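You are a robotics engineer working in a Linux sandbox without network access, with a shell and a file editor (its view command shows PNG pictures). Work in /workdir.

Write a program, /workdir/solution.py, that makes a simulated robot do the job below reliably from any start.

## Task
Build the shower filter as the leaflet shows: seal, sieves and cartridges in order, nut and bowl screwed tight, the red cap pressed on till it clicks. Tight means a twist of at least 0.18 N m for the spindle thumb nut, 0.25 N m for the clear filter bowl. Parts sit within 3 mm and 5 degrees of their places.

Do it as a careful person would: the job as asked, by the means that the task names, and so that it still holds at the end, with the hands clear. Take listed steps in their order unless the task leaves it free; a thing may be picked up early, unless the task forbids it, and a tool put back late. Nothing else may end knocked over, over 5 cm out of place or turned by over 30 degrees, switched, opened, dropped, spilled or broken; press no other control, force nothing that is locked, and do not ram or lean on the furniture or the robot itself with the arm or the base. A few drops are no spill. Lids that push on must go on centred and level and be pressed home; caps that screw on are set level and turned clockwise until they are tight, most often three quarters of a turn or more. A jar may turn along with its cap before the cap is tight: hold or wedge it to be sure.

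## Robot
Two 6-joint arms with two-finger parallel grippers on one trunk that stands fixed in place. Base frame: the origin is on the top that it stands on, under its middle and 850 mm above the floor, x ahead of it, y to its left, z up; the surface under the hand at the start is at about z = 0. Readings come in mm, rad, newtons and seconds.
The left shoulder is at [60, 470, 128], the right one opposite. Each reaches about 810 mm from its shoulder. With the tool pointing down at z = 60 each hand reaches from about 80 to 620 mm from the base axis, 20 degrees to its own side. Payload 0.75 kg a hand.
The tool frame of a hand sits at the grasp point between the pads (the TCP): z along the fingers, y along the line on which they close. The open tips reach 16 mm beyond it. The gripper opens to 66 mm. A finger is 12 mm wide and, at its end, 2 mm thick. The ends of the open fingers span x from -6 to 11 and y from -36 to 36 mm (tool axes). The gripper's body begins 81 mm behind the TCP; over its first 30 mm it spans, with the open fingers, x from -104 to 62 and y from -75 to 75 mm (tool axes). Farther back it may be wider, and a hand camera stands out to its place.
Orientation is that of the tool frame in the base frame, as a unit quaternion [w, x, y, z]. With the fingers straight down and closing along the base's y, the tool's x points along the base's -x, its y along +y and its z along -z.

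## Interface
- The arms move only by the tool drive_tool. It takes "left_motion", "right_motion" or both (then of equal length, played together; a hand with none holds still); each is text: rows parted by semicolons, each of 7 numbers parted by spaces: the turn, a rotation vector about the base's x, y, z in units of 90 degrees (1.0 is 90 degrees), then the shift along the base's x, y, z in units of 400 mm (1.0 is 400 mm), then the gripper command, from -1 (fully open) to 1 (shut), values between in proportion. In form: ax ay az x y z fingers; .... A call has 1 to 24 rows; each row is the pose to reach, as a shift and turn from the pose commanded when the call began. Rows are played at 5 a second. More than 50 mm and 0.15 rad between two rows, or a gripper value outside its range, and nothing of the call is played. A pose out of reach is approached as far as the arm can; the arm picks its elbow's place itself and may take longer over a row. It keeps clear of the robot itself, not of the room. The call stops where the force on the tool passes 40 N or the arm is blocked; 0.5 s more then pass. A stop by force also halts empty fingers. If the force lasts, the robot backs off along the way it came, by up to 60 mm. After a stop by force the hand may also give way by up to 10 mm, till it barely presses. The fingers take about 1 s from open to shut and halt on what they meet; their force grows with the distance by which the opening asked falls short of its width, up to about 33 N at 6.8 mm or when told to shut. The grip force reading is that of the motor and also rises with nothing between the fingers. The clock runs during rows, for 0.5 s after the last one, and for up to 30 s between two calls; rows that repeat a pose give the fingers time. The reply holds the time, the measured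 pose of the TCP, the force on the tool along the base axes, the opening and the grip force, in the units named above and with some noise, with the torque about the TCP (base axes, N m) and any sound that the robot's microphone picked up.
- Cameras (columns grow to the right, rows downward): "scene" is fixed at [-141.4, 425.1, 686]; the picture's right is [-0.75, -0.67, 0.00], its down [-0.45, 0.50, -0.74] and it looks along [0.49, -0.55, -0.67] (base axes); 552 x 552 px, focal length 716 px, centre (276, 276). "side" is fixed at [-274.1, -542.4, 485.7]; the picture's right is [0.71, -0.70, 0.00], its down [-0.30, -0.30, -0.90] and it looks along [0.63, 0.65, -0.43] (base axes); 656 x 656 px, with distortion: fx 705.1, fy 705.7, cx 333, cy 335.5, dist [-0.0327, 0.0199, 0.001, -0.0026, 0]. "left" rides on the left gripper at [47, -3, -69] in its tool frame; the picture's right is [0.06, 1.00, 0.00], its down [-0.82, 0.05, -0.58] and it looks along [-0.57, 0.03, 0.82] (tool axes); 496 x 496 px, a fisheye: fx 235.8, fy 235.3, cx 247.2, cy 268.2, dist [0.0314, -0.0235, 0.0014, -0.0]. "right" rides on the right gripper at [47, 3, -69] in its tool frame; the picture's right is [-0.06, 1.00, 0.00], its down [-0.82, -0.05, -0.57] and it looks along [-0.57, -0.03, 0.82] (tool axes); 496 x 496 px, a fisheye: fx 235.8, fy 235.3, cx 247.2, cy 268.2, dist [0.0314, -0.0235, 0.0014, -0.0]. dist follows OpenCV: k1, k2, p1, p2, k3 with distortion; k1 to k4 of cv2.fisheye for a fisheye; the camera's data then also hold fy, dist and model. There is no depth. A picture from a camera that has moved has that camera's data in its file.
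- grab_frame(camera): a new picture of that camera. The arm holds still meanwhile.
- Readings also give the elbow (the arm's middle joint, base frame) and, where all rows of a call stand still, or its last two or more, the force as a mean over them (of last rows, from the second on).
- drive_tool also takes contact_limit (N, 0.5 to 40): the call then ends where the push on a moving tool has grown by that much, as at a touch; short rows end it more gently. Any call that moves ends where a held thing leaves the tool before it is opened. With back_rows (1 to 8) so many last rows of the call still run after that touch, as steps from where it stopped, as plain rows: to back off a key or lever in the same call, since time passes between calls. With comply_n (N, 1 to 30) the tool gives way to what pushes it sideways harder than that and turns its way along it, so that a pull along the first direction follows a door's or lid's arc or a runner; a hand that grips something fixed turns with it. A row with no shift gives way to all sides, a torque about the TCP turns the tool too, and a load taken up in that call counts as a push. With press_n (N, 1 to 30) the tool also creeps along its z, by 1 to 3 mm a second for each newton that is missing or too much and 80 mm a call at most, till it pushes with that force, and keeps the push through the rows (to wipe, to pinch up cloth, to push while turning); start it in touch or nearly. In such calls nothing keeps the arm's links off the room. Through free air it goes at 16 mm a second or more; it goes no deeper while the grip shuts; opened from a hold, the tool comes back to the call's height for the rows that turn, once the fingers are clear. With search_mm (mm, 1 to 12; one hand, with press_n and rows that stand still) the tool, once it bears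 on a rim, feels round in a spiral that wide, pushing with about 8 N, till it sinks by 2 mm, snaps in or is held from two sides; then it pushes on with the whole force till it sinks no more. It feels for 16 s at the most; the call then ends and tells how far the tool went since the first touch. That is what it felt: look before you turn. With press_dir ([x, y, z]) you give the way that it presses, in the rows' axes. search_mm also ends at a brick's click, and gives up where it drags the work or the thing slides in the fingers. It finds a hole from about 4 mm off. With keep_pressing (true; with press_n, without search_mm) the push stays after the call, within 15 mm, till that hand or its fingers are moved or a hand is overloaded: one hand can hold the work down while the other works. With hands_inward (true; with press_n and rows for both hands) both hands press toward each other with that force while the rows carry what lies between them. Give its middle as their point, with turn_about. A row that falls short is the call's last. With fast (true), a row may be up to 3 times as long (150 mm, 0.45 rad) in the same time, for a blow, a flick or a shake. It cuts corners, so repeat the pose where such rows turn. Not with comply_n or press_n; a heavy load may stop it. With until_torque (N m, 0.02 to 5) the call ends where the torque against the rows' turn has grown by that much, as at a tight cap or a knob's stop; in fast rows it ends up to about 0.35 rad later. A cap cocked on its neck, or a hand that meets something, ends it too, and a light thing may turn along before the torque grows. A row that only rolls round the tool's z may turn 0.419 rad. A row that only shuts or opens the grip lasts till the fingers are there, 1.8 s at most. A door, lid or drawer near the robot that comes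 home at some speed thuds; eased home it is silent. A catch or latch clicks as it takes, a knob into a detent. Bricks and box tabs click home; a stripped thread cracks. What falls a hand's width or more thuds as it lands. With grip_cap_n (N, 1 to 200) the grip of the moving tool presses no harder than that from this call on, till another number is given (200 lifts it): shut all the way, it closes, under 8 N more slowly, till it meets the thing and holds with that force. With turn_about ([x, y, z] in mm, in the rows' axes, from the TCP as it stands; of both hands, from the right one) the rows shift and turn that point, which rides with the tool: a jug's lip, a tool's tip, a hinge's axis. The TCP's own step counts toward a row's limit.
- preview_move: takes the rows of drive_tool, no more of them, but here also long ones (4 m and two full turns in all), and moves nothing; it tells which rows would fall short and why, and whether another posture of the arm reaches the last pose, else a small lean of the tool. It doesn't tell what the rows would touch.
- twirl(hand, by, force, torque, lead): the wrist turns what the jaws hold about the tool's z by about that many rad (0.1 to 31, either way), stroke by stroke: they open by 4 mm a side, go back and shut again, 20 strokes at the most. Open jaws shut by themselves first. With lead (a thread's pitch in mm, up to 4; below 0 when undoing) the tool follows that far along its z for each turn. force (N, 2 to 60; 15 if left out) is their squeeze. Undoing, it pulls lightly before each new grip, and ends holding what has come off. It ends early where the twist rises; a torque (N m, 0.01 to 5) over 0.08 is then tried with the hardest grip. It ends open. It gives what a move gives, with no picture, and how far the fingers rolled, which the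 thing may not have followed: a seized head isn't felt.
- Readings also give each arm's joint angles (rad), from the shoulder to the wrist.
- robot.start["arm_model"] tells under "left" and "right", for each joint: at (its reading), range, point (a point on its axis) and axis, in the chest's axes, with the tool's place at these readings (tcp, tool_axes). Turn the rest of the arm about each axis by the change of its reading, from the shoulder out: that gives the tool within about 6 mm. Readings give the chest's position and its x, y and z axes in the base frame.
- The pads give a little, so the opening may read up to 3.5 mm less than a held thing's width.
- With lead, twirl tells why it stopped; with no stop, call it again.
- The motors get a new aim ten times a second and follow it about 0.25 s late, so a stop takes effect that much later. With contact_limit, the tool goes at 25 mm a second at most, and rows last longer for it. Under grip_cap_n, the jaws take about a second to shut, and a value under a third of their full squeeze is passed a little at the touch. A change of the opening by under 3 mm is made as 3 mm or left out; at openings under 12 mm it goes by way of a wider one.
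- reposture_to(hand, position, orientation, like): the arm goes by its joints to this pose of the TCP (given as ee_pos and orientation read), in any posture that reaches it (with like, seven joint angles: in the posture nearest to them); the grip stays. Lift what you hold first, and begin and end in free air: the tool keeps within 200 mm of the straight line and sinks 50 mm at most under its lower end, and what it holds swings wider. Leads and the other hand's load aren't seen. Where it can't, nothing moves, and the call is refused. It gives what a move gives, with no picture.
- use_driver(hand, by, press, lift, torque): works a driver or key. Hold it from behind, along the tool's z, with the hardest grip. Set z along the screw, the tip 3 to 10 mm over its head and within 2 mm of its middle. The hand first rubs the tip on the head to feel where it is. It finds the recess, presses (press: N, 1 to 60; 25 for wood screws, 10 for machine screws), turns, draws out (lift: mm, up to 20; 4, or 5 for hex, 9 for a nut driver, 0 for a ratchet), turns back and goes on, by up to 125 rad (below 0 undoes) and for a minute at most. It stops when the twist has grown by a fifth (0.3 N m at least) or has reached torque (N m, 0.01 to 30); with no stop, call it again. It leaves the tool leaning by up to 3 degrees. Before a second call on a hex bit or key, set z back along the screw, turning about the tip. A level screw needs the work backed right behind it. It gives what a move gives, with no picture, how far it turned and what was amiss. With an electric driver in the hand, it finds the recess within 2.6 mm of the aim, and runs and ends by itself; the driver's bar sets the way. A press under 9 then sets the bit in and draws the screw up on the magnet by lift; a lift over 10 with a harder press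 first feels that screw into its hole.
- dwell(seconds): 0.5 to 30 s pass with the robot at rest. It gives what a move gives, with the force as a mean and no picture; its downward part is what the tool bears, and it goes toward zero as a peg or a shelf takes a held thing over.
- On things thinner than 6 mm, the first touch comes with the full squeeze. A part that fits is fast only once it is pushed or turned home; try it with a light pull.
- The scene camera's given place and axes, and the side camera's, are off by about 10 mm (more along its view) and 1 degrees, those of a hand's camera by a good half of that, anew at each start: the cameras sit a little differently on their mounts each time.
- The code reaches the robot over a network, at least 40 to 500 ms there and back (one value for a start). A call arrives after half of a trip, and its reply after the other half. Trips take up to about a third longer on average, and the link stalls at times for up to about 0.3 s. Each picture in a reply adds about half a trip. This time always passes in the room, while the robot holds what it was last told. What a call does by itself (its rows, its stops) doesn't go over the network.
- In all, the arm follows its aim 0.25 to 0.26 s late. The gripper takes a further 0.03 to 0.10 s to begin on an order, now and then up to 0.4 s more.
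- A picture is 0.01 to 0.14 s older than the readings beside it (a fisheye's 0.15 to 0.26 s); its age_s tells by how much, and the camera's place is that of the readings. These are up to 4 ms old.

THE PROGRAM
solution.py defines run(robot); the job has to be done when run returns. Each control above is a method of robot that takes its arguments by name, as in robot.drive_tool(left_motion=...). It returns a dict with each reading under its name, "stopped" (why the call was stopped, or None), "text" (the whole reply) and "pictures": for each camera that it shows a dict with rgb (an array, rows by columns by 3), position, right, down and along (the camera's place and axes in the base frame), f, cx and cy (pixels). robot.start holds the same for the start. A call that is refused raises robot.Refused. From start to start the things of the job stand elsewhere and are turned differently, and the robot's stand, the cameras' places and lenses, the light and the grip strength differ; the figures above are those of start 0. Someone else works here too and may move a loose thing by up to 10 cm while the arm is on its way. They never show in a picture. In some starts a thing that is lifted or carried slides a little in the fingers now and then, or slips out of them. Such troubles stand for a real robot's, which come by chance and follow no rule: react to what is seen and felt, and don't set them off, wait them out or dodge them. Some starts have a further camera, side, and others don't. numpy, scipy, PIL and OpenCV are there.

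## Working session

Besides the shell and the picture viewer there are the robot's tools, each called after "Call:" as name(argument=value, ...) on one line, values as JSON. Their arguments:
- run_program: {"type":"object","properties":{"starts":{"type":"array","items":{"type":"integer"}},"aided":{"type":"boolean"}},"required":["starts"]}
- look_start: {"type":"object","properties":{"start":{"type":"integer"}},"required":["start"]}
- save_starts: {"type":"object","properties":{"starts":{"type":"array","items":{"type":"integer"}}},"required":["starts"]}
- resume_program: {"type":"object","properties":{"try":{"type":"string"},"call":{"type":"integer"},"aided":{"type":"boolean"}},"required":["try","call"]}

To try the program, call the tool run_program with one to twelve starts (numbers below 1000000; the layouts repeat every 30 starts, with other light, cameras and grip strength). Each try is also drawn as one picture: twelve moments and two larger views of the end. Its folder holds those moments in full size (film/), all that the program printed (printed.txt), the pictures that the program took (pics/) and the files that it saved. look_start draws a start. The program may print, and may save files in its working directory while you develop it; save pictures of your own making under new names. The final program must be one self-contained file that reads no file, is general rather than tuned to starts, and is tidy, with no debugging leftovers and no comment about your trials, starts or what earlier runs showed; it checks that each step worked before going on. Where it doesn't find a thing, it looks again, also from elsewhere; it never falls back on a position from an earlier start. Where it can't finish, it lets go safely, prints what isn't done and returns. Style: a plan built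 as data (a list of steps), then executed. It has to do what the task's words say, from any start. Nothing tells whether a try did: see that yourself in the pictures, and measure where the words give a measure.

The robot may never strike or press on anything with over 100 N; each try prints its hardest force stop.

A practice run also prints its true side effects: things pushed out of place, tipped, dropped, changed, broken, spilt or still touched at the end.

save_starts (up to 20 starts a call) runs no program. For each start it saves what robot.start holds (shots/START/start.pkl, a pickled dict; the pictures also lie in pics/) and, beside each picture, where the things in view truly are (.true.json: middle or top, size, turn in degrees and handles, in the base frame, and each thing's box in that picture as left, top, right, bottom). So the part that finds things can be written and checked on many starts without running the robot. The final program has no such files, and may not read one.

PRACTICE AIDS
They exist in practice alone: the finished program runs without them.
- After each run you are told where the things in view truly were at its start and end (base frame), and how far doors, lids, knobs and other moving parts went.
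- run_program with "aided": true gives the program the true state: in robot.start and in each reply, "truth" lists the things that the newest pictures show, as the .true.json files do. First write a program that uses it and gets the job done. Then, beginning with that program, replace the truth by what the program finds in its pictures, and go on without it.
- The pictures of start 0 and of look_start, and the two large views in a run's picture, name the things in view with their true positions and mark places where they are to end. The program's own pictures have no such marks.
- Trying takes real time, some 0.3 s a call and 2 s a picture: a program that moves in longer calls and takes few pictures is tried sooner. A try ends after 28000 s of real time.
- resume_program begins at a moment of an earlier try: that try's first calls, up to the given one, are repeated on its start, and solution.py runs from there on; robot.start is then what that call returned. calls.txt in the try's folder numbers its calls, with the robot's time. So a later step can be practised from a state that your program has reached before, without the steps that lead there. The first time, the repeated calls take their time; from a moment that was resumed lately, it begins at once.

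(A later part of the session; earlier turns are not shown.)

View /workdir/v/scene_a.png

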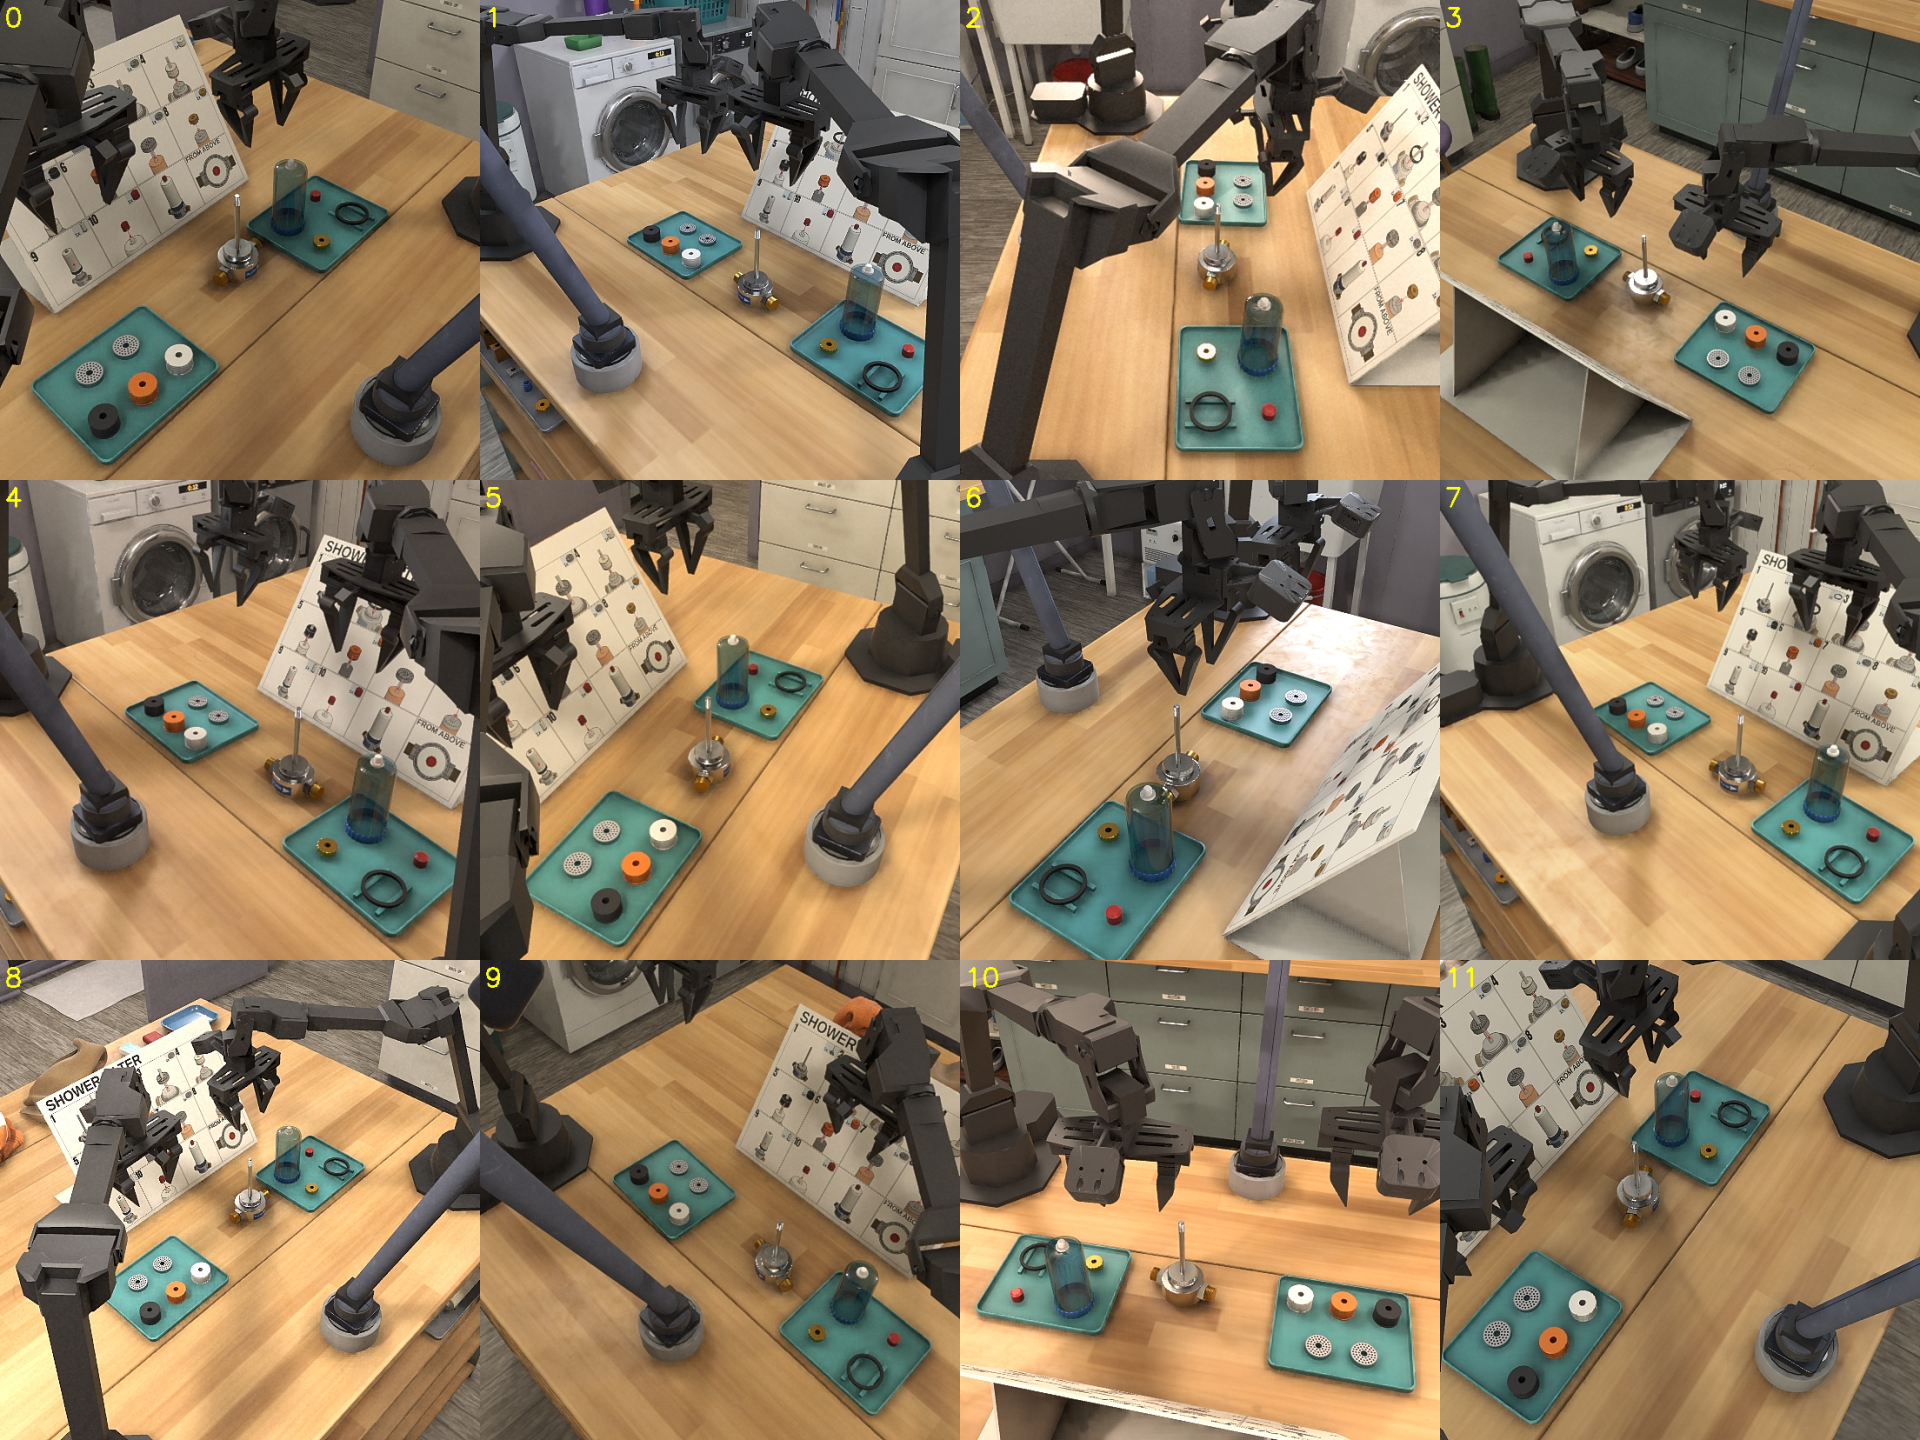

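```bash
cd /workdir; mkdir -p dev; cat > dev/lib.py <<'E'
import pickle, json, glob, numpy as np, cv2
def load(i):
    s=pickle.load(open(f'/workdir/shots/{i}/start.pkl','rb'))
    th={}
    for f in sorted(glob.glob(f'/workdir/shots/{i}/pics/*.true.json')):
        for t in json.load(open(f))['things']:
            th[(t['name'],tuple(t['centre']))]=t
    return s,list(th.values())
def loadpic(path):
    c=json.load(open(path.replace('.png','.json')))
    for k in ('position','right','down','along','dist'):
        if k in c: c[k]=np.array(c[k],float)
    c['rgb']=cv2.imread(path)[:,:,::-1].copy()
    return c
def project(c,P):
    P=np.asarray(P,float)
    d=P-c['position']
    x=d@c['right'];y=d@c['down'];z=d@c['along']
    fx=c['f'];fy=c.get('fy',fx)
    m=c.get('model')
    if m=='fisheye':
        r=np.hypot(x,y)+1e-12; t=np.arctan2(r,z);k=c['dist'];t2=t*t
        td=t*(1+t2*(k[0]+t2*(k[1]+t2*(k[2]+t2*k[3]))))
        u=x/r*td;v=y/r*td
    else:
        u=x/z;v=y/z
        if 'dist' in c:
            k1,k2,p1,p2,k3=c['dist'];r2=u*u+v*v;g=1+r2*(k1+r2*(k2+r2*k3))
            u,v=u*g+2*p1*u*v+p2*(r2+2*u*u),v*g+p1*(r2+2*v*v)+2*p2*u*v
    return np.stack([u*fx+c['cx'],v*fy+c['cy']],-1)
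def rect(c,o,ex,ey,w,h,interp=cv2.INTER_CUBIC):
    X,Y=np.meshgrid(np.arange(w),np.arange(h))
    P=np.array(o)+X[...,None]*np.array(ex)+Y[...,None]*np.array(ey)
    uv=project(c,P).astype(np.float32)
    return cv2.remap(c['rgb'],uv[...,0],uv[...,1],interp)
def mont(ims,cols):
    ims=list(ims)
    while len(ims)%cols: ims.append(np.zeros_like(ims[0]))
    return np.vstack([np.hstack(ims[i:i+cols]) for i in range(0,len(ims),cols)])
def save(name,rgb): cv2.imwrite('/workdir/v/'+name+'.png',np.ascontiguousarray(rgb[:,:,::-1]))
E
cat > /tmp/a.py <<'E'
import sys; sys.path.insert(0,'/workdir/dev')
from lib import *
ims=[]
for i in range(30):
    s,th=load(i)
    L=[t for t in th if 'leaflet' in t['name']][0]['centre']
    o=np.array([L[0]+96-40,L[1]+210,265.]); b=np.array([L[0]-96,L[1]+210,0.])
    h=280;w=380
    im=rect(s['pictures']['right'],o,[0,-420/w,0],(b-o)/h,w,h)
    cv2.putText(im,str(i),(5,30),0,1,(255,255,0),2); ims.append(im)
save('leaf',mont(ims,5))
E
python3 /tmp/a.py
```

```text
(no output)
```

View /workdir/v/leaf.png

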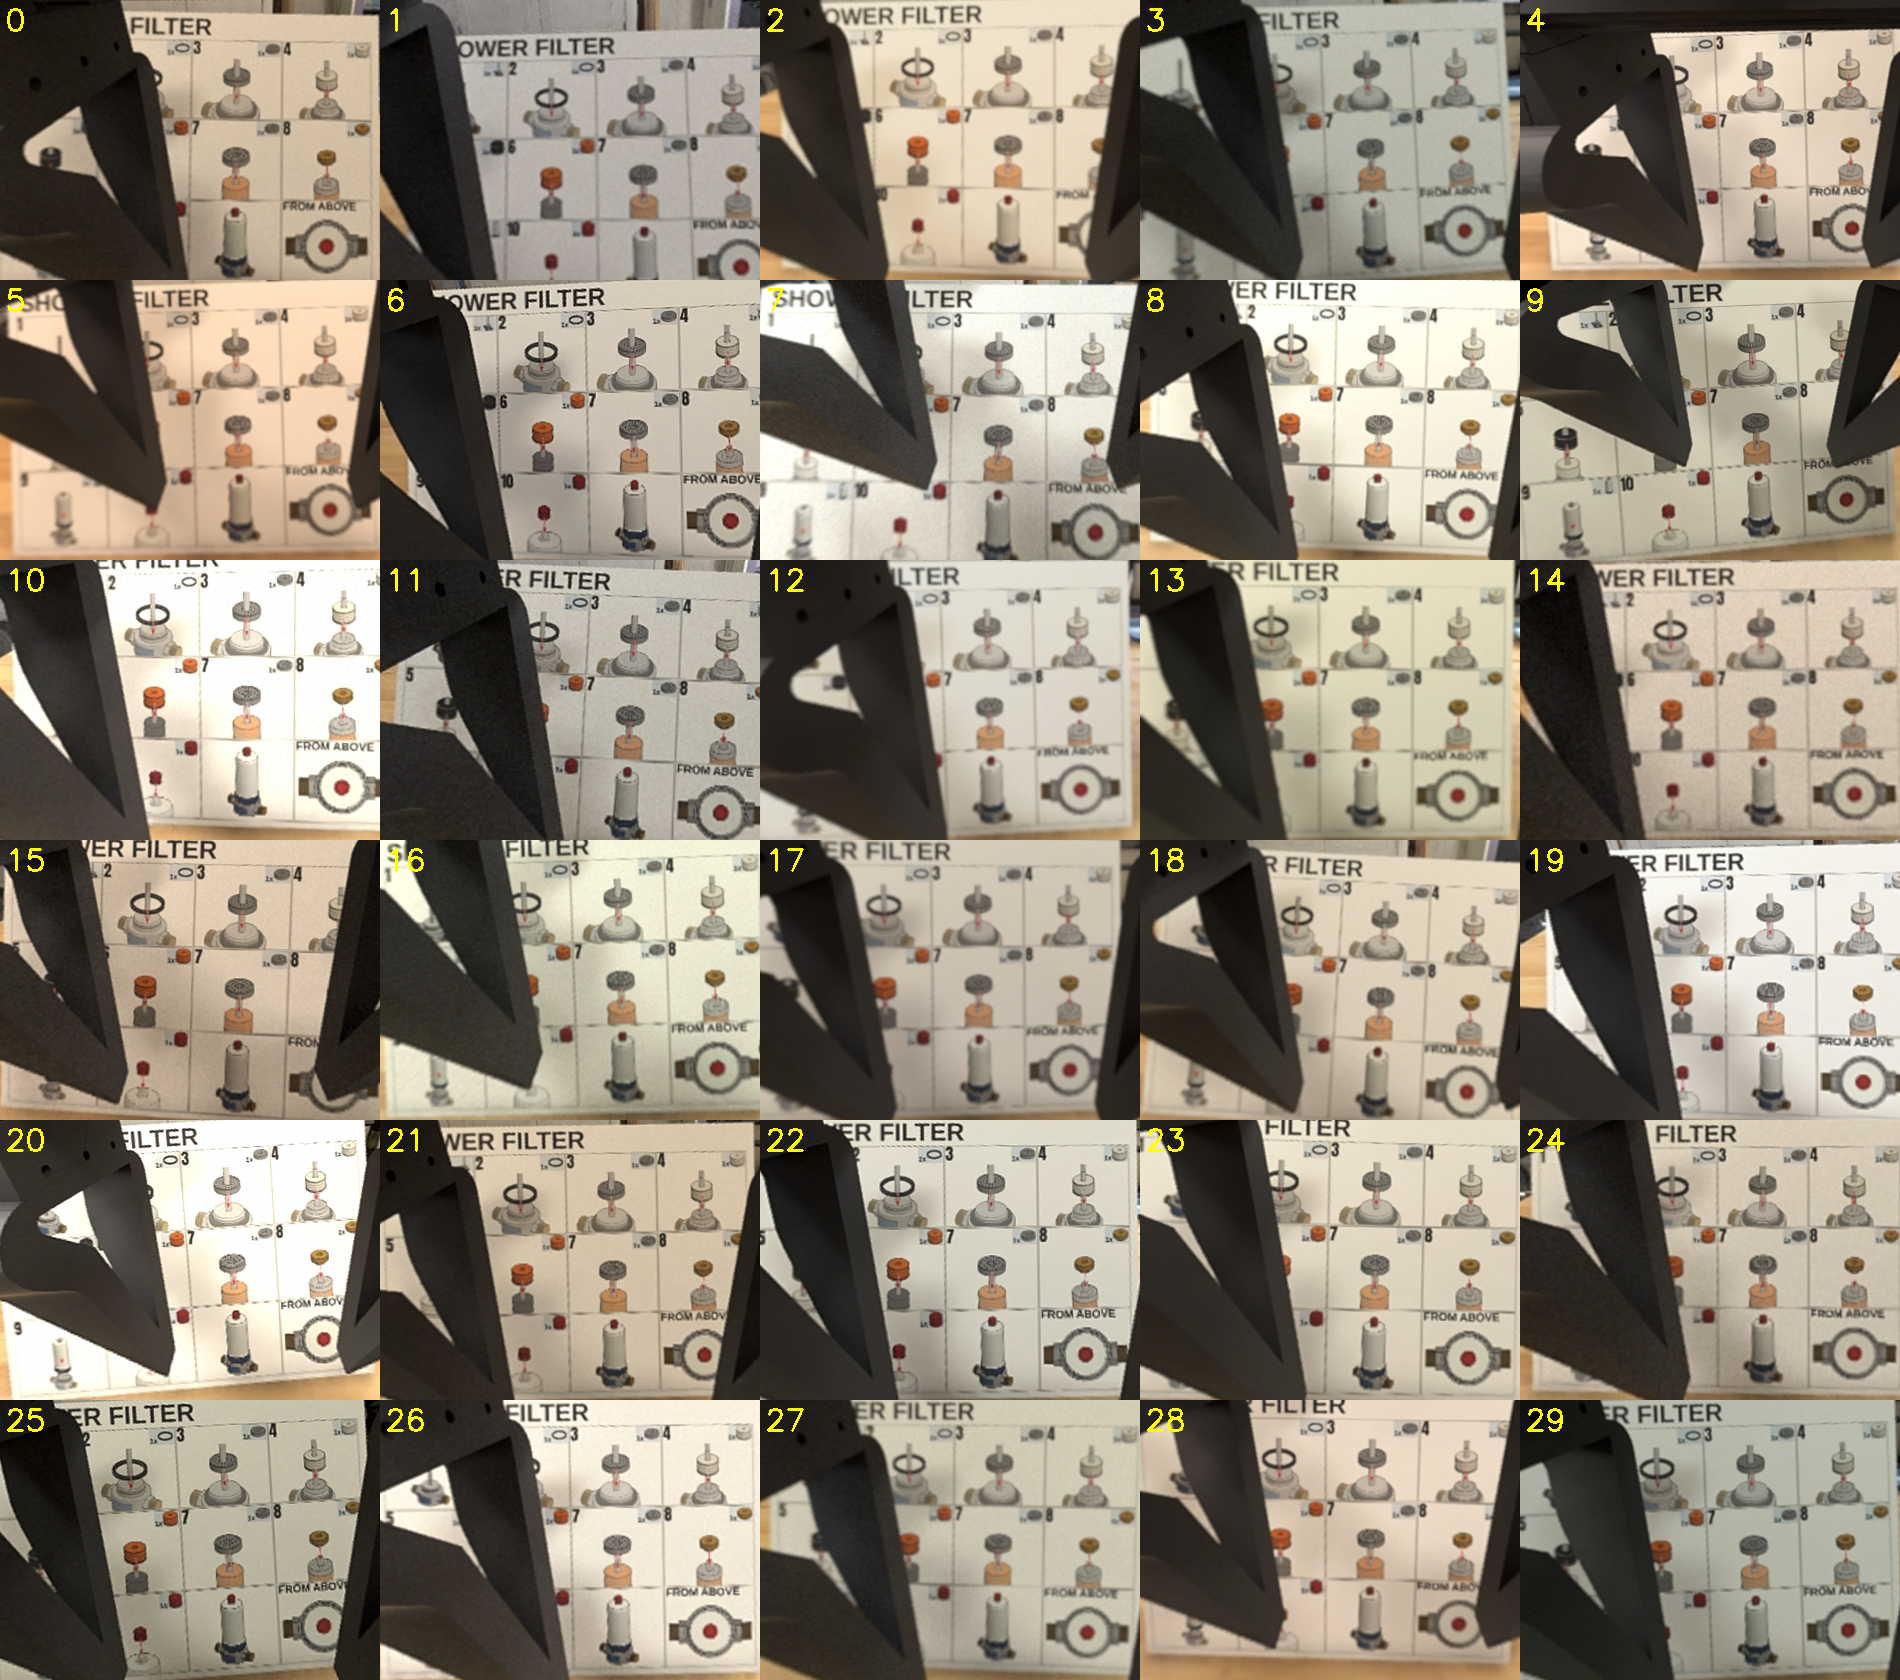

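```bash
cd /workdir; cat > dev/base.py <<'E'
import time, pickle
import numpy as np, cv2
from scipy.spatial.transform import Rotation as Rot

DOWN = np.diag([-1.0, 1.0, -1.0])
def rot(v): return Rot.from_rotvec(v).as_matrix()
def rvec(R): return Rot.from_matrix(R).as_rotvec()
def qmat(q): return Rot.from_quat([q[1], q[2], q[3], q[0]]).as_matrix()
def ori(yaw, pitch=0.0):
    "fingers down, then leaned by pitch toward heading yaw (deg)"
    return rot([0, 0, np.radians(yaw)]) @ rot([0, -np.radians(pitch), 0]) @ DOWN

class Rig:
    def __init__(s, robot):
        s.r = robot; s.last = robot.start; s.log = [('start', {}, {k: v for k, v in robot.start.items() if k != 'pictures'})]
        s.grip = {'left': -1.0, 'right': -1.0}
    def call(s, name, **kw):
        t = time.time()
        o = getattr(s.r, name)(**kw)
        if 'left_ee_pos' in o: s.last = o
        s.log.append((name, kw, {k: v for k, v in o.items() if k != 'pictures'}))
        return o
    def pose(s, h): return np.array(s.last[h + '_ee_pos']), qmat(s.last[h + '_orientation'])
    def rows(s, h, dp, dr, grip=None, step=40.0, hold=0, rstep=0.13):
        g = s.grip[h] if grip is None else grip
        s.grip[h] = g
        dp = np.array(dp, float); dr = np.array(dr, float)
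        n = int(max(1, np.ceil(np.linalg.norm(dp) / step), np.ceil(np.linalg.norm(dr) / rstep)))
        fr = [(i + 1) / n for i in range(n)] + [1.0] * hold
        return '; '.join(' '.join('%.6f' % v for v in [*(dr * f / (np.pi / 2)), *(dp * f / 400), g]) for f in fr)
    def rel(s, h, dp, dr=(0, 0, 0), grip=None, step=40.0, hold=0, rstep=0.13, **kw):
        return s.call('drive_tool', **{h + '_motion': s.rows(h, dp, dr, grip, step, hold, rstep)}, **kw)
    def goto(s, h, p, R, **kw):
        p0, R0 = s.pose(h)
        o = s.rel(h, np.array(p) - p0, rvec(R @ R0.T), **kw)
        p1, R1 = s.pose(h)
        print(h, 'goto', np.round(p, 1), 'err', np.round(p1 - p, 1), np.round(np.degrees(rvec(R1 @ R.T)), 2), o['stopped'], 'F', o[h + '_contact_force'], 'q', o[h + '_joint angles'], list(o.get('pictures', {})))
        return o
    def shot(s, cam):
        return s.call('grab_frame', camera=cam)['pictures'][cam]
    def dump(s): pickle.dump(s.log, open('log.pkl', 'wb'))
def thing(o, name):
    return [t for t in o['truth'] if name in t['name']]
E
cat > dev/e1.py <<'E'
def run(robot):
    g = Rig(robot)
    print([k for k in dir(robot) if not k.startswith('_')])
    print(robot.start['truth'])
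    H = np.array([321., -82, 0])
    try:
        o = g.goto('left', [250, 220, 250], ori(0)); print(o['text'])
        o = g.goto('right', [321, -82, 220], ori(0)); print(o['text'])
        o = g.call('grab_frame', camera='right'); print(o['text'], o.keys())
        g.goto('right', [340, -82, 170], ori(0)); g.shot('right')
        g.goto('right', [321, -82, 110], ori(0)); g.shot('right')
        g.goto('right', [321, -82, 75], ori(0)); g.shot('right')
        g.goto('right', [321, -82, 220], ori(0))
        g.goto('right', [335, -207, 160], ori(0)); g.shot('right')
        g.goto('right', [330, -293, 160], ori(0))
        g.goto('right', [255, -300, 160], ori(0))
        g.goto('right', [255, -291, 45], ori(0)); g.shot('right')
        g.goto('right', [330, -293, 55], ori(0)); g.shot('right')
        g.goto('right', [255, -300, 60], ori(0))
        g.goto('right', [255, -300, 200], ori(0))
        g.goto('right', [252, -201, 200], ori(0))
        g.goto('right', [252, -201, 70], ori(0)); g.shot('right')
        g.goto('right', [252, -201, 250], ori(0))
        g.goto('right', [200, -300, 250], ori(0))
        g.goto('left', [259, 167, 55], ori(0)); g.shot('left')
        g.goto('left', [330, 135, 45], ori(0)); g.shot('left')
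        g.goto('left', [300, 100, 120], ori(-80))
        g.goto('left', [315, -20, 70], ori(-80, 45)); g.shot('left')
        g.goto('left', [315, -30, 45], ori(-80, 45)); g.shot('left')
        g.goto('left', [315, -30, 160], ori(-80, 60)); g.shot('left')
    finally:
        g.dump()
E
cat dev/base.py dev/e1.py > solution.py
```

```text
(no output)
```

Call:
run_program(starts=[0], aided=true)

```text
start 0: the program ran to its end; ended at 30 s after 36 calls; force stops 0; side effects: none; picture: runs/003_start0/film.png
truly, at the start (base frame, mm): filter head middle [321.0, -82.0, 71.0], turned -84.0 degrees; seal ring middle [255.0, -291.0, 14.0], turned -91.0 degrees; sieve disc middle [331.0, 195.0, 8.0], turned -92.0 degrees; sieve disc middle [330.0, 135.0, 8.0], turned -92.0 degrees; white floss cartridge middle [257.0, 106.0, 15.0], turned -92.0 degrees; black carbon cartridge middle [260.0, 228.0, 15.0], turned -92.0 degrees; orange bead cartridge middle [259.0, 167.0, 15.0], turned -92.0 degrees; spindle thumb nut middle [252.0, -201.0, 11.0], turned -91.0 degrees; clear filter bowl middle [323.0, -207.0, 69.0], turned -91.0 degrees; red vent cap middle [330.0, -293.0, 12.0], turned -91.0 degrees; filter parts tray middle [291.0, -247.0, 6.0], turned -91.0 degrees; shower filter leaflet middle [550.0, -50.0, 133.0], turned -90.0 degrees; cartridge tray middle [294.0, 166.0, 6.0], turned -92.0 degrees
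truly, at the end (base frame, mm): filter head middle [321.0, -82.0, 71.0], turned -84.0 degrees; seal ring middle [257.0, -291.0, 14.0], turned -91.0 degrees; sieve disc middle [331.0, 195.0, 8.0], turned -92.0 degrees; sieve disc middle [330.0, 135.0, 8.0], turned -92.0 degrees; white floss cartridge middle [257.0, 106.0, 15.0], turned -92.0 degrees; black carbon cartridge middle [260.0, 228.0, 15.0], turned -92.0 degrees; orange bead cartridge middle [259.0, 167.0, 15.0], turned -92.0 degrees; spindle thumb nut middle [253.0, -201.0, 11.0], turned -91.0 degrees; clear filter bowl middle [342.0, -205.0, 69.0], turned -88.0 degrees; red vent cap middle [332.0, -292.0, 12.0], turned -91.0 degrees; shower filter leaflet middle [550.0, -50.0, 133.0], turned -90.0 degrees; cartridge tray middle [294.0, 166.0, 6.0], turned -92.0 degrees; filter parts tray middle [293.0, -246.0, 6.0], turned -91.0 degrees
424, 0.0, 1.07, 0.002, 1.682, 0.977] []
right goto [ 335 -207  160] err [-0.1 -0.8  7.6] [0.   0.11 0.23] None F [3.9, 4.0, 1.4] q [0.761, 0.086, 0.0, 1.667, 0.002, 1.389, 0.756] []
right goto [ 330 -293  160] err [-2.8  2.2  3.4] [ 0.69 -0.23  0.11] None F [3.5, 3.2, 1.7] q [0.585, -0.103, 0.0, 1.908, 0.009, 1.328, 0.581] []
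right goto [ 255 -300  160] err [ 2.6 -1.5  2.3] [ 0.69 -0.69 -0.11] None F [2.9, 2.0, 0.7] q [0.705, -0.312, 0.0, 2.117, 0.002, 1.319, 0.705] []
right goto [ 255 -291   45] err [-2.4 -0.5  9.1] [ 0.57 -0.46 -0.23] None F [0.2, -0.4, 1.3] q [0.745, -0.133, 0.0, 2.344, 0.003, 0.918, 0.745] []
right goto [ 330 -293   55] err [-1.4  1.7 -1.3] [ 0.23 -0.57  0.69] None F [-5.2, -2.7, 8.3] q [0.59, 0.049, 0.0, 2.129, -0.003, 0.953, 0.579] []
right goto [ 255 -300   60] err [ 4.6 -1.9 -9.6] [-1.26  1.26 -0.46] None F [3.0, 2.5, -1.6] q [0.702, -0.099, 0.0, 2.325, -0.002, 0.949, 0.71] []
right goto [ 255 -300  200] err [-2.9 -0.6 -2.7] [-0.23  0.46 -0.23] None F [0.5, -0.4, -2.1] q [0.719, -0.328, 0.0, 2.012, 0.003, 1.468, 0.723] []
right goto [ 252 -201  200] err [-1.1 -3.9  5.6] [ 0.57 -0.57  0.23] None F [-2.7, -3.9, -1.2] q [0.948, -0.113, 0.0, 1.775, -0.002, 1.466, 0.944] []
right goto [ 252 -201   70] err [1.5 4.3 6.4] [ 0.69 -0.69  0.34] None F [0.5, 1.4, 1.9] q [0.956, 0.04, 0.0, 2.051, -0.002, 1.033, 0.951] []
right goto [ 252 -201  250] err [  1.1   2.2 -16.3] [-1.95  1.15 -0.46] None F [0.1, 0.3, -3.6] q [0.953, -0.061, 0.0, 1.625, -0.002, 1.618, 0.96] []
right goto [ 200 -300  250] err [ 1.5  2.3 11.2] [ 1.03 -0.69  0.23] None F [1.8, 2.2, 0.6] q [0.881, -0.457, 0.0, 1.902, 0.002, 1.677, 0.878] []
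left goto [259 167  55] err [-0.4  0.4  7.4] [-1.03 -0.8   0.23] None F [0.2, 0.0, 1.7] q [0.991, 0.14, 0.0, 1.974, -0.002, 1.007, 0.995] []
left goto [330 135  45] err [-6.7  2.1 -4.7] [ 0.23  0.   -0.34] None F [-2.8, 3.7, -0.1] q [0.902, 0.367, 0.0, 1.714, -0.002, 1.063, 0.897] []
left goto [300 100 120] err [  4.4   1.  -14.9] [2.02 2.05 0.71] None F [-0.4, 1.2, -3.5] q [0.981, 0.37, 0.0, 1.477, 0.01, 1.346, -0.407] []
left goto [315 -20  70] err [ 2.1 -2.5 17.4] [-1.69 -1.69 -0.14] None F [0.0, -0.6, 2.0] q [0.99, 0.375, 0.0, 1.765, 0.915, 0.354, -1.189] []
left goto [315 -30  45] err [-1.9  3.9 -4.7] [0.18 0.81 0.39] None F [-2.0, 2.8, 1.3] q [1.0, 0.471, 0.0, 1.766, 1.045, 0.321, -1.299] []
left goto [315 -30 160] err [  3.8  -6.1 -16.2] [1.39 0.16 0.29] None F [2.6, -4.2, 0.2] q [0.977, 0.307, 0.0, 1.78, 1.377, 0.358, -1.592] []
```

```bash
cd /workdir; ls runs/003_start0 runs/003_start0/pics; cut -c1-600 runs/003_start0/printed.txt | head -70; head -20 runs/003_start0/calls.txt | cut -c1-200
```

```text
runs/003_start0:
calls.txt
film
film.png
log.pkl
pics
printed.txt
solution.py

runs/003_start0/pics:
000_left.json
000_left.png
000_right.json
000_right.png
000_scene.json
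000_scene.png
000_side.json
000_side.png
003_right.json
003_right.png
005_right.json
005_right.png
007_right.json
007_right.png
009_right.json
009_right.png
013_right.json
013_right.png
018_right.json
018_right.png
020_right.json
020_right.png
026_right.json
026_right.png
030_left.json
030_left.png
033_left.json
033_left.png
036_left.json
036_left.png
039_left.json
039_left.png
041_left.json
041_left.png
['Refused', 'start']
[{'name': 'filter head', 'centre': [321.0, -82.0, 71.0], 'size': [100.0, 62.0, 142.0], 'yaw': -84.0, 'tilt': 0, 'foot_top_z': [0.0, 142.0]}, {'name': 'seal ring', 'centre': [255.0, -291.0, 14.0], 'size': [55.0, 55.0, 5.0], 'yaw': -91.0, 'tilt': 0, 'foot_top_z': [11.0, 16.0]}, {'name': 'sieve disc', 'centre': [331.0, 195.0, 8.0], 'size': [36.0, 36.0, 8.0], 'yaw': -92.0, 'tilt': 0, 'foot_top_z': [4.0, 12.0]}, {'name': 'sieve disc', 'centre': [330.0, 135.0, 8.0], 'size': [36.0, 36.0, 8.0], 'yaw': -92.0, 'tilt': 0, 'foot_top_z': [4.0, 12.0]}, {'name': 'white floss cartridge', 'centre': [257.0, 106
left goto [250 220 250] err [ 2.3 -0.6  0.1] [0.57 0.34 0.23] None F [2.7, -3.6, 2.9] q [0.916, -0.134, 0.0, 1.649, 0.0, 1.639, 0.92] []
t: 1.2
left_ee_pos: [252.3, 219.4, 250.1]
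left_orientation: [-0.003, -0.002, 1.0, 0.005]
left_contact_force: [2.7, -3.6, 2.9]
left_moment: [0.04, 0.02, 0.02]
left_gripper_width: 65.9
left_grip_force: 0.0
left_joint angles: [0.916, -0.134, 0.0, 1.649, 0.0, 1.639, 0.92]
left_elbow: [71.0, 454.9, 433.0]
right_ee_pos: [324.9, -142.0, 227.4]
right_orientation: [-0.004, 0.0, 1.0, -0.006]
right_contact_force: [-1.7, -2.3, -1.3]
right_moment: [0.12, -0.05, 0.02]
right_gripper_width: 65.9
right_grip_force: 0.0
right_joint angles: [0.892, 0.225, 0.0, 1.278, 0.0, 1.653, 0.892]
right_elbow: [139.0, -373.2, 406.9]
left joints allow a turn about the tool's z of: [3.84, -2.094]
chest position: [-0.1, 0.0, 127.9]
chest axes: [[1.0, 0.0, 0.0], [0.0, 1.0, 0.0], [0.0, 0.0, 1.0]]
right goto [321 -82 220] err [-0.7 -4.   2.5] [ 0.23 -0.23 -0.23] None F [-3.9, -5.0, -3.2] q [0.976, 0.374, 0.0, 1.075, 0.0, 1.688, 0.977] []
t: 2.1
left_ee_pos: [251.2, 220.6, 249.4]
left_orientation: [-0.003, -0.002, 1.0, 0.005]
left_contact_force: [3.5, -3.8, 2.2]
left_moment: [0.07, 0.14, 0.0]
left_gripper_width: 65.9
left_grip_force: 0.2
left_joint angles: [0.918, -0.14, 0.0, 1.658, 0.0, 1.635, 0.92]
left_elbow: [69.7, 456.1, 433.1]
right_ee_pos: [320.3, -86.0, 222.5]
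right_orientation: [0.002, 0.002, 1.0, 0.002]
right_contact_force: [-3.9, -5.0, -3.2]
right_moment: [0.06, -0.06, -0.04]
right_gripper_width: 65.9
right_grip_force: 0.1
right_joint angles: [0.976, 0.374, 0.0, 1.075, 0.0, 1.688, 0.977]
right_elbow: [151.9, -334.1, 386.0]
right joints allow a turn about the tool's z of: [1.92, -4.014]
chest position: [-0.1, 0.0, 127.9]
chest axes: [[1.0, 0.0, 0.0], [0.0, 1.0, 0.0], [0.0, 0.0, 1.0]]
taken dict_keys(['stopped', 'text', 'taken', 'truth', 'pictures'])
right goto [340 -82 170] err [-2.6  4.4  5.9] [ 0.57 -0.46  0.34] None F [0.4, 0.2, 2.2] q [0.956, 0.424, 0.0, 1.15, 0.0, 1.553, 0.949] []
right goto [321 -82 110] err [ 3.8 -0.8 -2.6] [-0.34  0.23 -0.11] None F [1.7, 1.9, 0.3] q [0.97, 0.428, 0.0, 1.377, 0.0, 1.346, 0.972] []
right goto [321 -82  75] err [-0.5 -0.7  2.1] [ 0.34 -0.11 -0.11] None F [-0.4, 0.2, 1.4] q [0.977, 0.442, 0.0, 1.457, 0.003, 1.237, 0.977] []
right goto [321 -82 220] err [  1.5   2.1 -19.6] [-1.6   1.26 -0.11] None F [-1.3, -1.7, -2.7] q [0.977, 0.424, 0.0, 1.07, 0.002, 1.682, 0.977] []
right goto [ 335 -207  160] err [-0.1 -0.8  7.6] [0.   0.11 0.23] None F [3.9, 4.0, 1.4] q [0.761, 0.086, 0.0, 1.667, 0.002, 1.389, 0.756] []
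right goto [ 330 -293  160] err [-2.8  2.2  3.4] [ 0.69 -0.23  0.11] None F [3.5, 3.2, 1.7] q [0.585, -0.103, 0.0, 1.908, 0.009, 1.328, 0.581] []
right goto [ 255 -300  160] err [ 2.6 -1.5  2.3] [ 0.69 -0.69 -0.11] None F [2.9, 2.0, 0.7] q [0.705, -0.312, 0.0, 2.117, 0.002, 1.319, 0.705] []
right goto [ 255 -291   45] err [-2.4 -0.5  9.1] [ 0.57 -0.46 -0.23] None F [0.2, -0.4, 1.3] q [0.745, -0.133, 0.0, 2.344, 0.003, 0.918, 0.745] []
right goto [ 330 -293   55] err [-1.4  1.7 -1.3] [ 0.23 -0.57  0.69] None F [-5.2, -2.7, 8.3] q [0.59, 0.049, 0.0, 2.129, -0.003, 0.953, 0.579] []
right goto [ 255 -300   60] err [ 4.6 -1.9 -9.6] [-1.26  1.26 -0.46] None F [3.0, 2.5, -1.6] q [0.702, -0.099, 0.0, 2.325, -0.002, 0.949, 0.71] []
right goto [ 255 -300  200] err [-2.9 -0.6 -2.7] [-0.23  0.46 -0.23] None F [0.5, -0.4, -2.1] q [0.719, -0.328, 0.0, 2.012, 0.003, 1.468, 0.723] []
right goto [ 252 -201  200] err [-1.1 -3.9  5.6] [ 0.57 -0.57  0.23] None F [-2.7, -3.9, -1.2] q [0.948, -0.113, 0.0, 1.775, -0.002, 1.466, 0.944] []
right goto [ 252 -201   70] err [1.5 4.3 6.4] [ 0.69 -0.69  0.34] None F [0.5, 1.4, 1.9] q [0.956, 0.04, 0.0, 2.051, -0.002, 1.033, 0.951] []
right goto [ 252 -201  250] err [  1.1   2.2 -16.3] [-1.95  1.15 -0.46] None F [0.1, 0.3, -3.6] q [0.953, -0.061, 0.0, 1.625, -0.002, 1.618, 0.96] []
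right goto [ 200 -300  250] err [ 1.5  2.3 11.2] [ 1.03 -0.69  0.23] None F [1.8, 2.2, 0.6] q [0.881, -0.457, 0.0, 1.902, 0.002, 1.677, 0.878] []
left goto [259 167  55] err [-0.4  0.4  7.4] [-1.03 -0.8   0.23] None F [0.2, 0.0, 1.7] q [0.991, 0.14, 0.0, 1.974, -0.002, 1.007, 0.995] []
left goto [330 135  45] err [-6.7  2.1 -4.7] [ 0.23  0.   -0.34] None F [-2.8, 3.7, -0.1] q [0.902, 0.367, 0.0, 1.714, -0.002, 1.063, 0.897] []
left goto [300 100 120] err [  4.4   1.  -14.9] [2.02 2.05 0.71] None F [-0.4, 1.2, -3.5] q [0.981, 0.37, 0.0, 1.477, 0.01, 1.346, -0.407] []
left goto [315 -20  70] err [ 2.1 -2.5 17.4] [-1.69 -1.69 -0.14] None F [0.0, -0.6, 2.0] q [0.99, 0.375, 0.0, 1.765, 0.915, 0.354, -1.189] []
left goto [315 -30  45] err [-1.9  3.9 -4.7] [0.18 0.81 0.39] None F [-2.0, 2.8, 1.3] q [1.0, 0.471, 0.0, 1.766, 1.045, 0.321, -1.299] []
left goto [315 -30 160] err [  3.8  -6.1 -16.2] [1.39 0.16 0.29] None F [2.6, -4.2, 0.2] q [0.977, 0.307, 0.0, 1.78, 1.377, 0.358, -1.592] []
1 1.2 s drive_tool
2 2.1 s drive_tool
3 2.2 s grab_frame
4 3.1 s drive_tool
5 3.2 s grab_frame
6 4.2 s drive_tool
7 4.2 s grab_frame
8 5.0 s drive_tool
9 5.0 s grab_frame
10 6.4 s drive_tool
11 7.8 s drive_tool
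12 7.8 s grab_frame
13 9.0 s drive_tool
14 10.0 s drive_tool
15 11.2 s drive_tool
16 11.2 s grab_frame
17 12.4 s drive_tool
18 12.5 s grab_frame
19 13.4 s drive_tool
20 14.8 s drive_tool
```

```bash
cd /workdir; cat > dev/mp.py <<'E'
import sys,glob,cv2,numpy as np
# usage: mp.py out cols size files...
out,cols,size=sys.argv[1],int(sys.argv[2]),int(sys.argv[3])
ims=[]
for f in sys.argv[4:]:
    im=cv2.imread(f); im=cv2.resize(im,(size,int(size*im.shape[0]/im.shape[1])),interpolation=cv2.INTER_CUBIC if size>im.shape[1] else cv2.INTER_AREA)
    cv2.putText(im,f.split('/')[-1][:-4],(5,20),0,0.6,(0,255,255),1); ims.append(im)
h=max(i.shape[0] for i in ims); ims=[np.pad(i,((0,h-i.shape[0]),(0,0),(0,0))) for i in ims]
while len(ims)%cols: ims.append(np.zeros_like(ims[0]))
cv2.imwrite('/workdir/v/'+out+'.png',np.vstack([np.hstack(ims[i:i+cols]) for i in range(0,len(ims),cols)]))
E
python3 dev/mp.py m 4 496 runs/003_start0/pics/0*[1-9]_{left,right}.png runs/003_start0/pics/0[1-9]0_{left,right}.png 2>&1 | tail -1
```

```text
(no output)
```

```bash
cd /workdir; python3 dev/mp.py m 4 496 $(ls runs/003_start0/pics/*.png | grep -v 000_ | grep -v 003_r)
```

```text
(no output)
```

View /workdir/v/m.png

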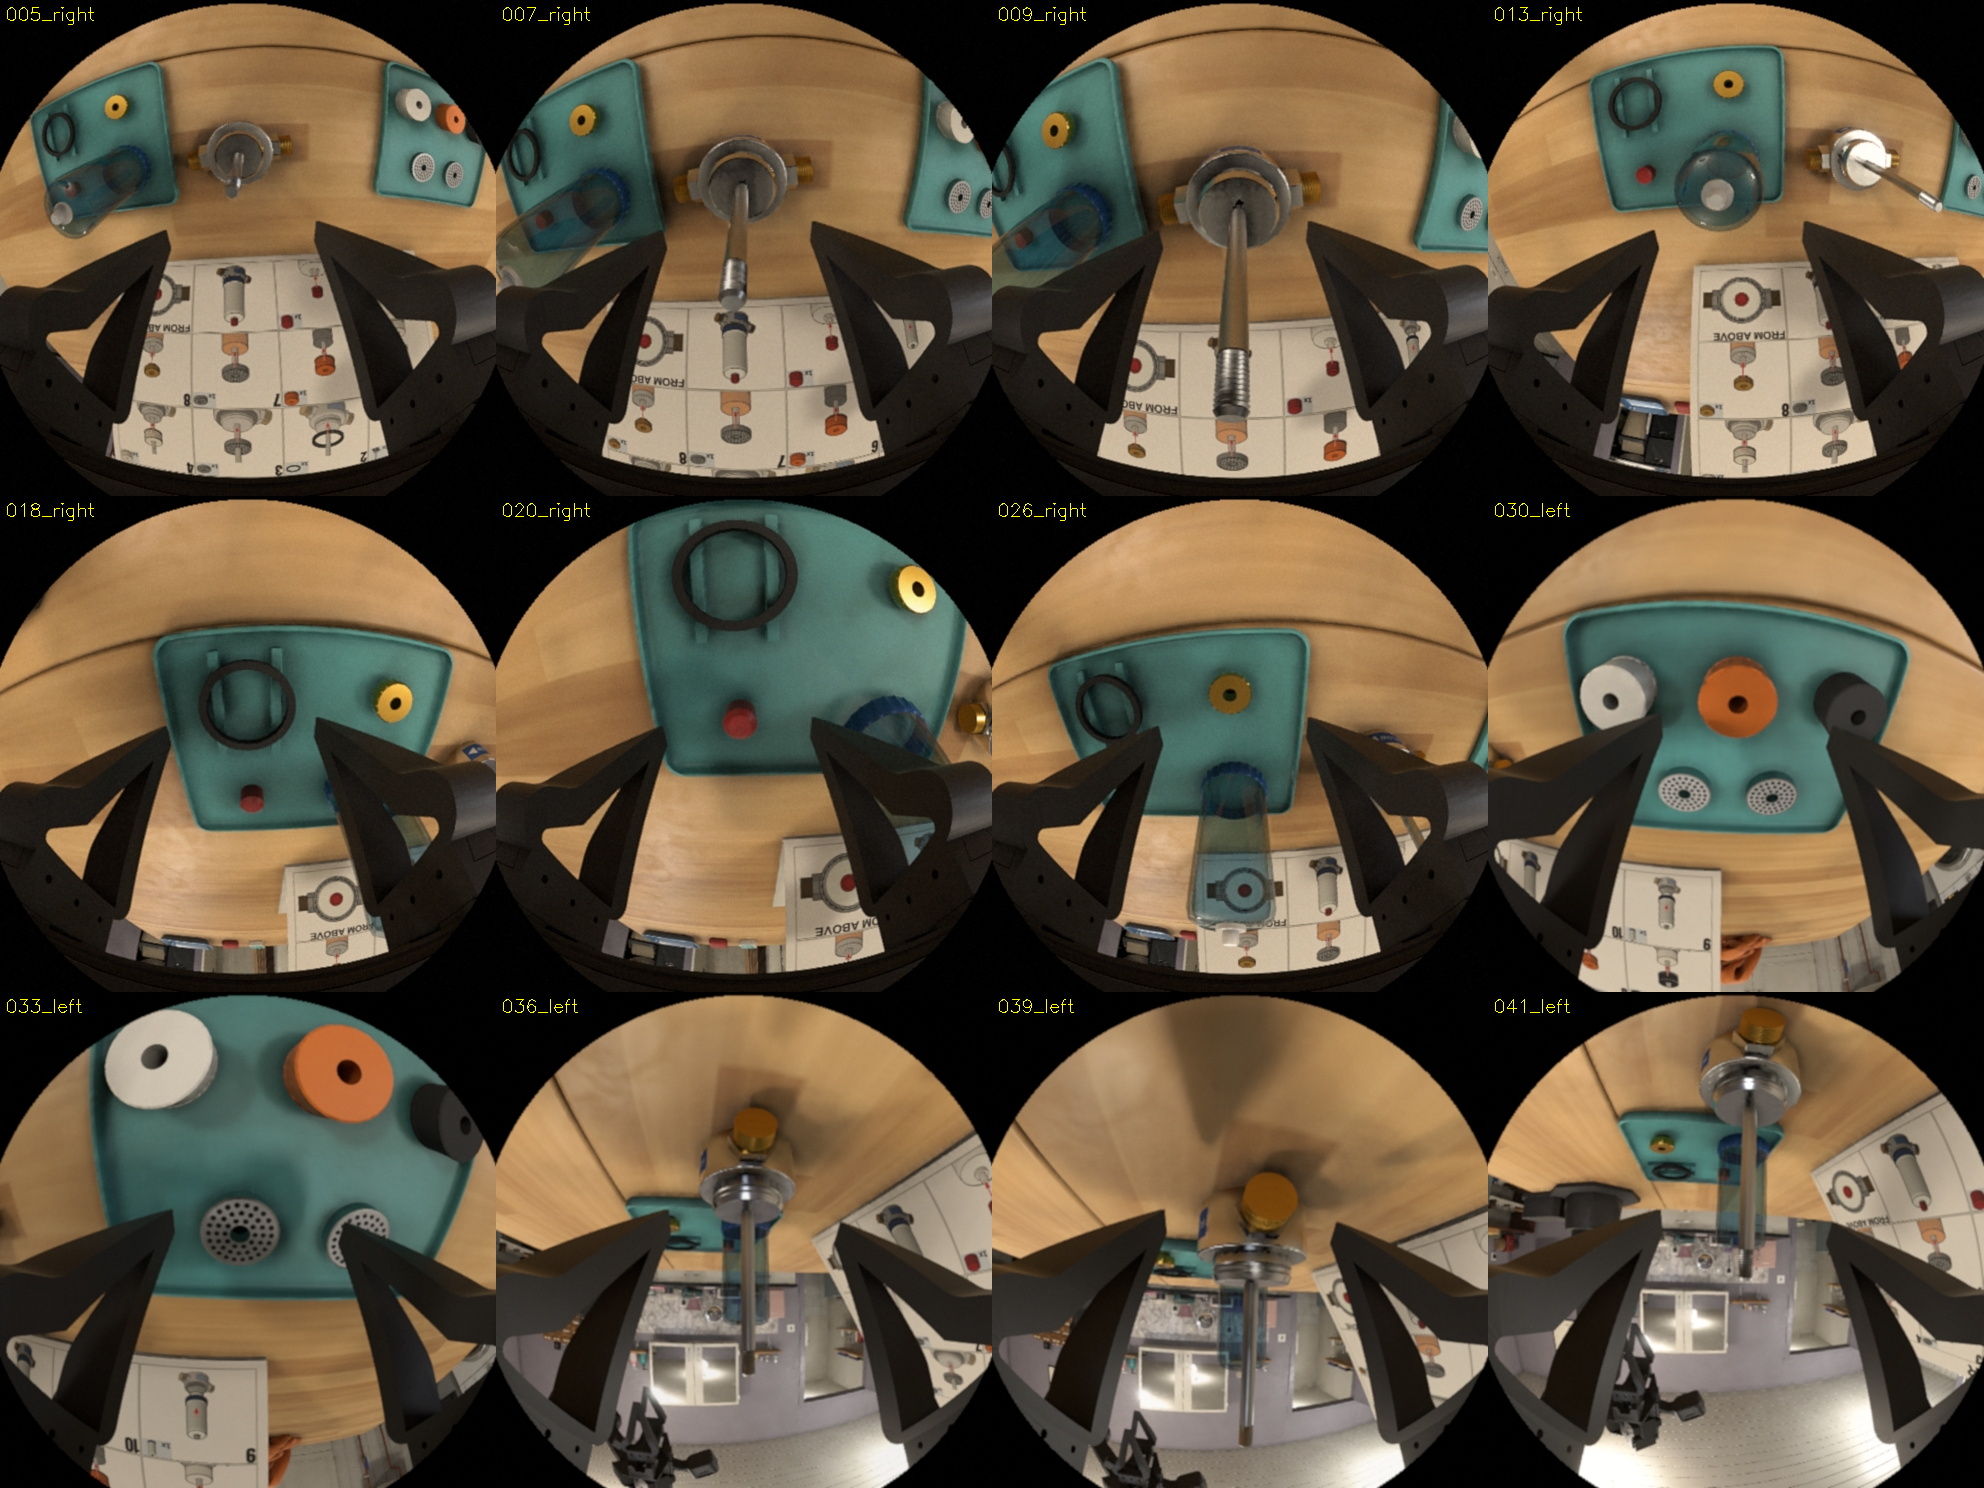

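```bash
cd /workdir; cat > /tmp/a.py <<'E'
import sys; sys.path.insert(0,'/workdir/dev')
from lib import *
R='runs/003_start0/pics/'
def crop(f,x,y,w,h,k,flip=True):
    im=cv2.imread(R+f+'.png')[:,:,::-1][y:y+h,x:x+w]
    im=cv2.resize(im,None,fx=k,fy=k,interpolation=cv2.INTER_CUBIC)
    return im[::-1,::-1] if flip else im
a=crop('039_left',190,165,130,300,4)
b=crop('041_left',195,5,130,300,4)
c=crop('009_right',160,135,170,300,4)
save('m',np.hstack([a,b,c]))
E
python3 /tmp/a.py
```

```text
(no output)
```

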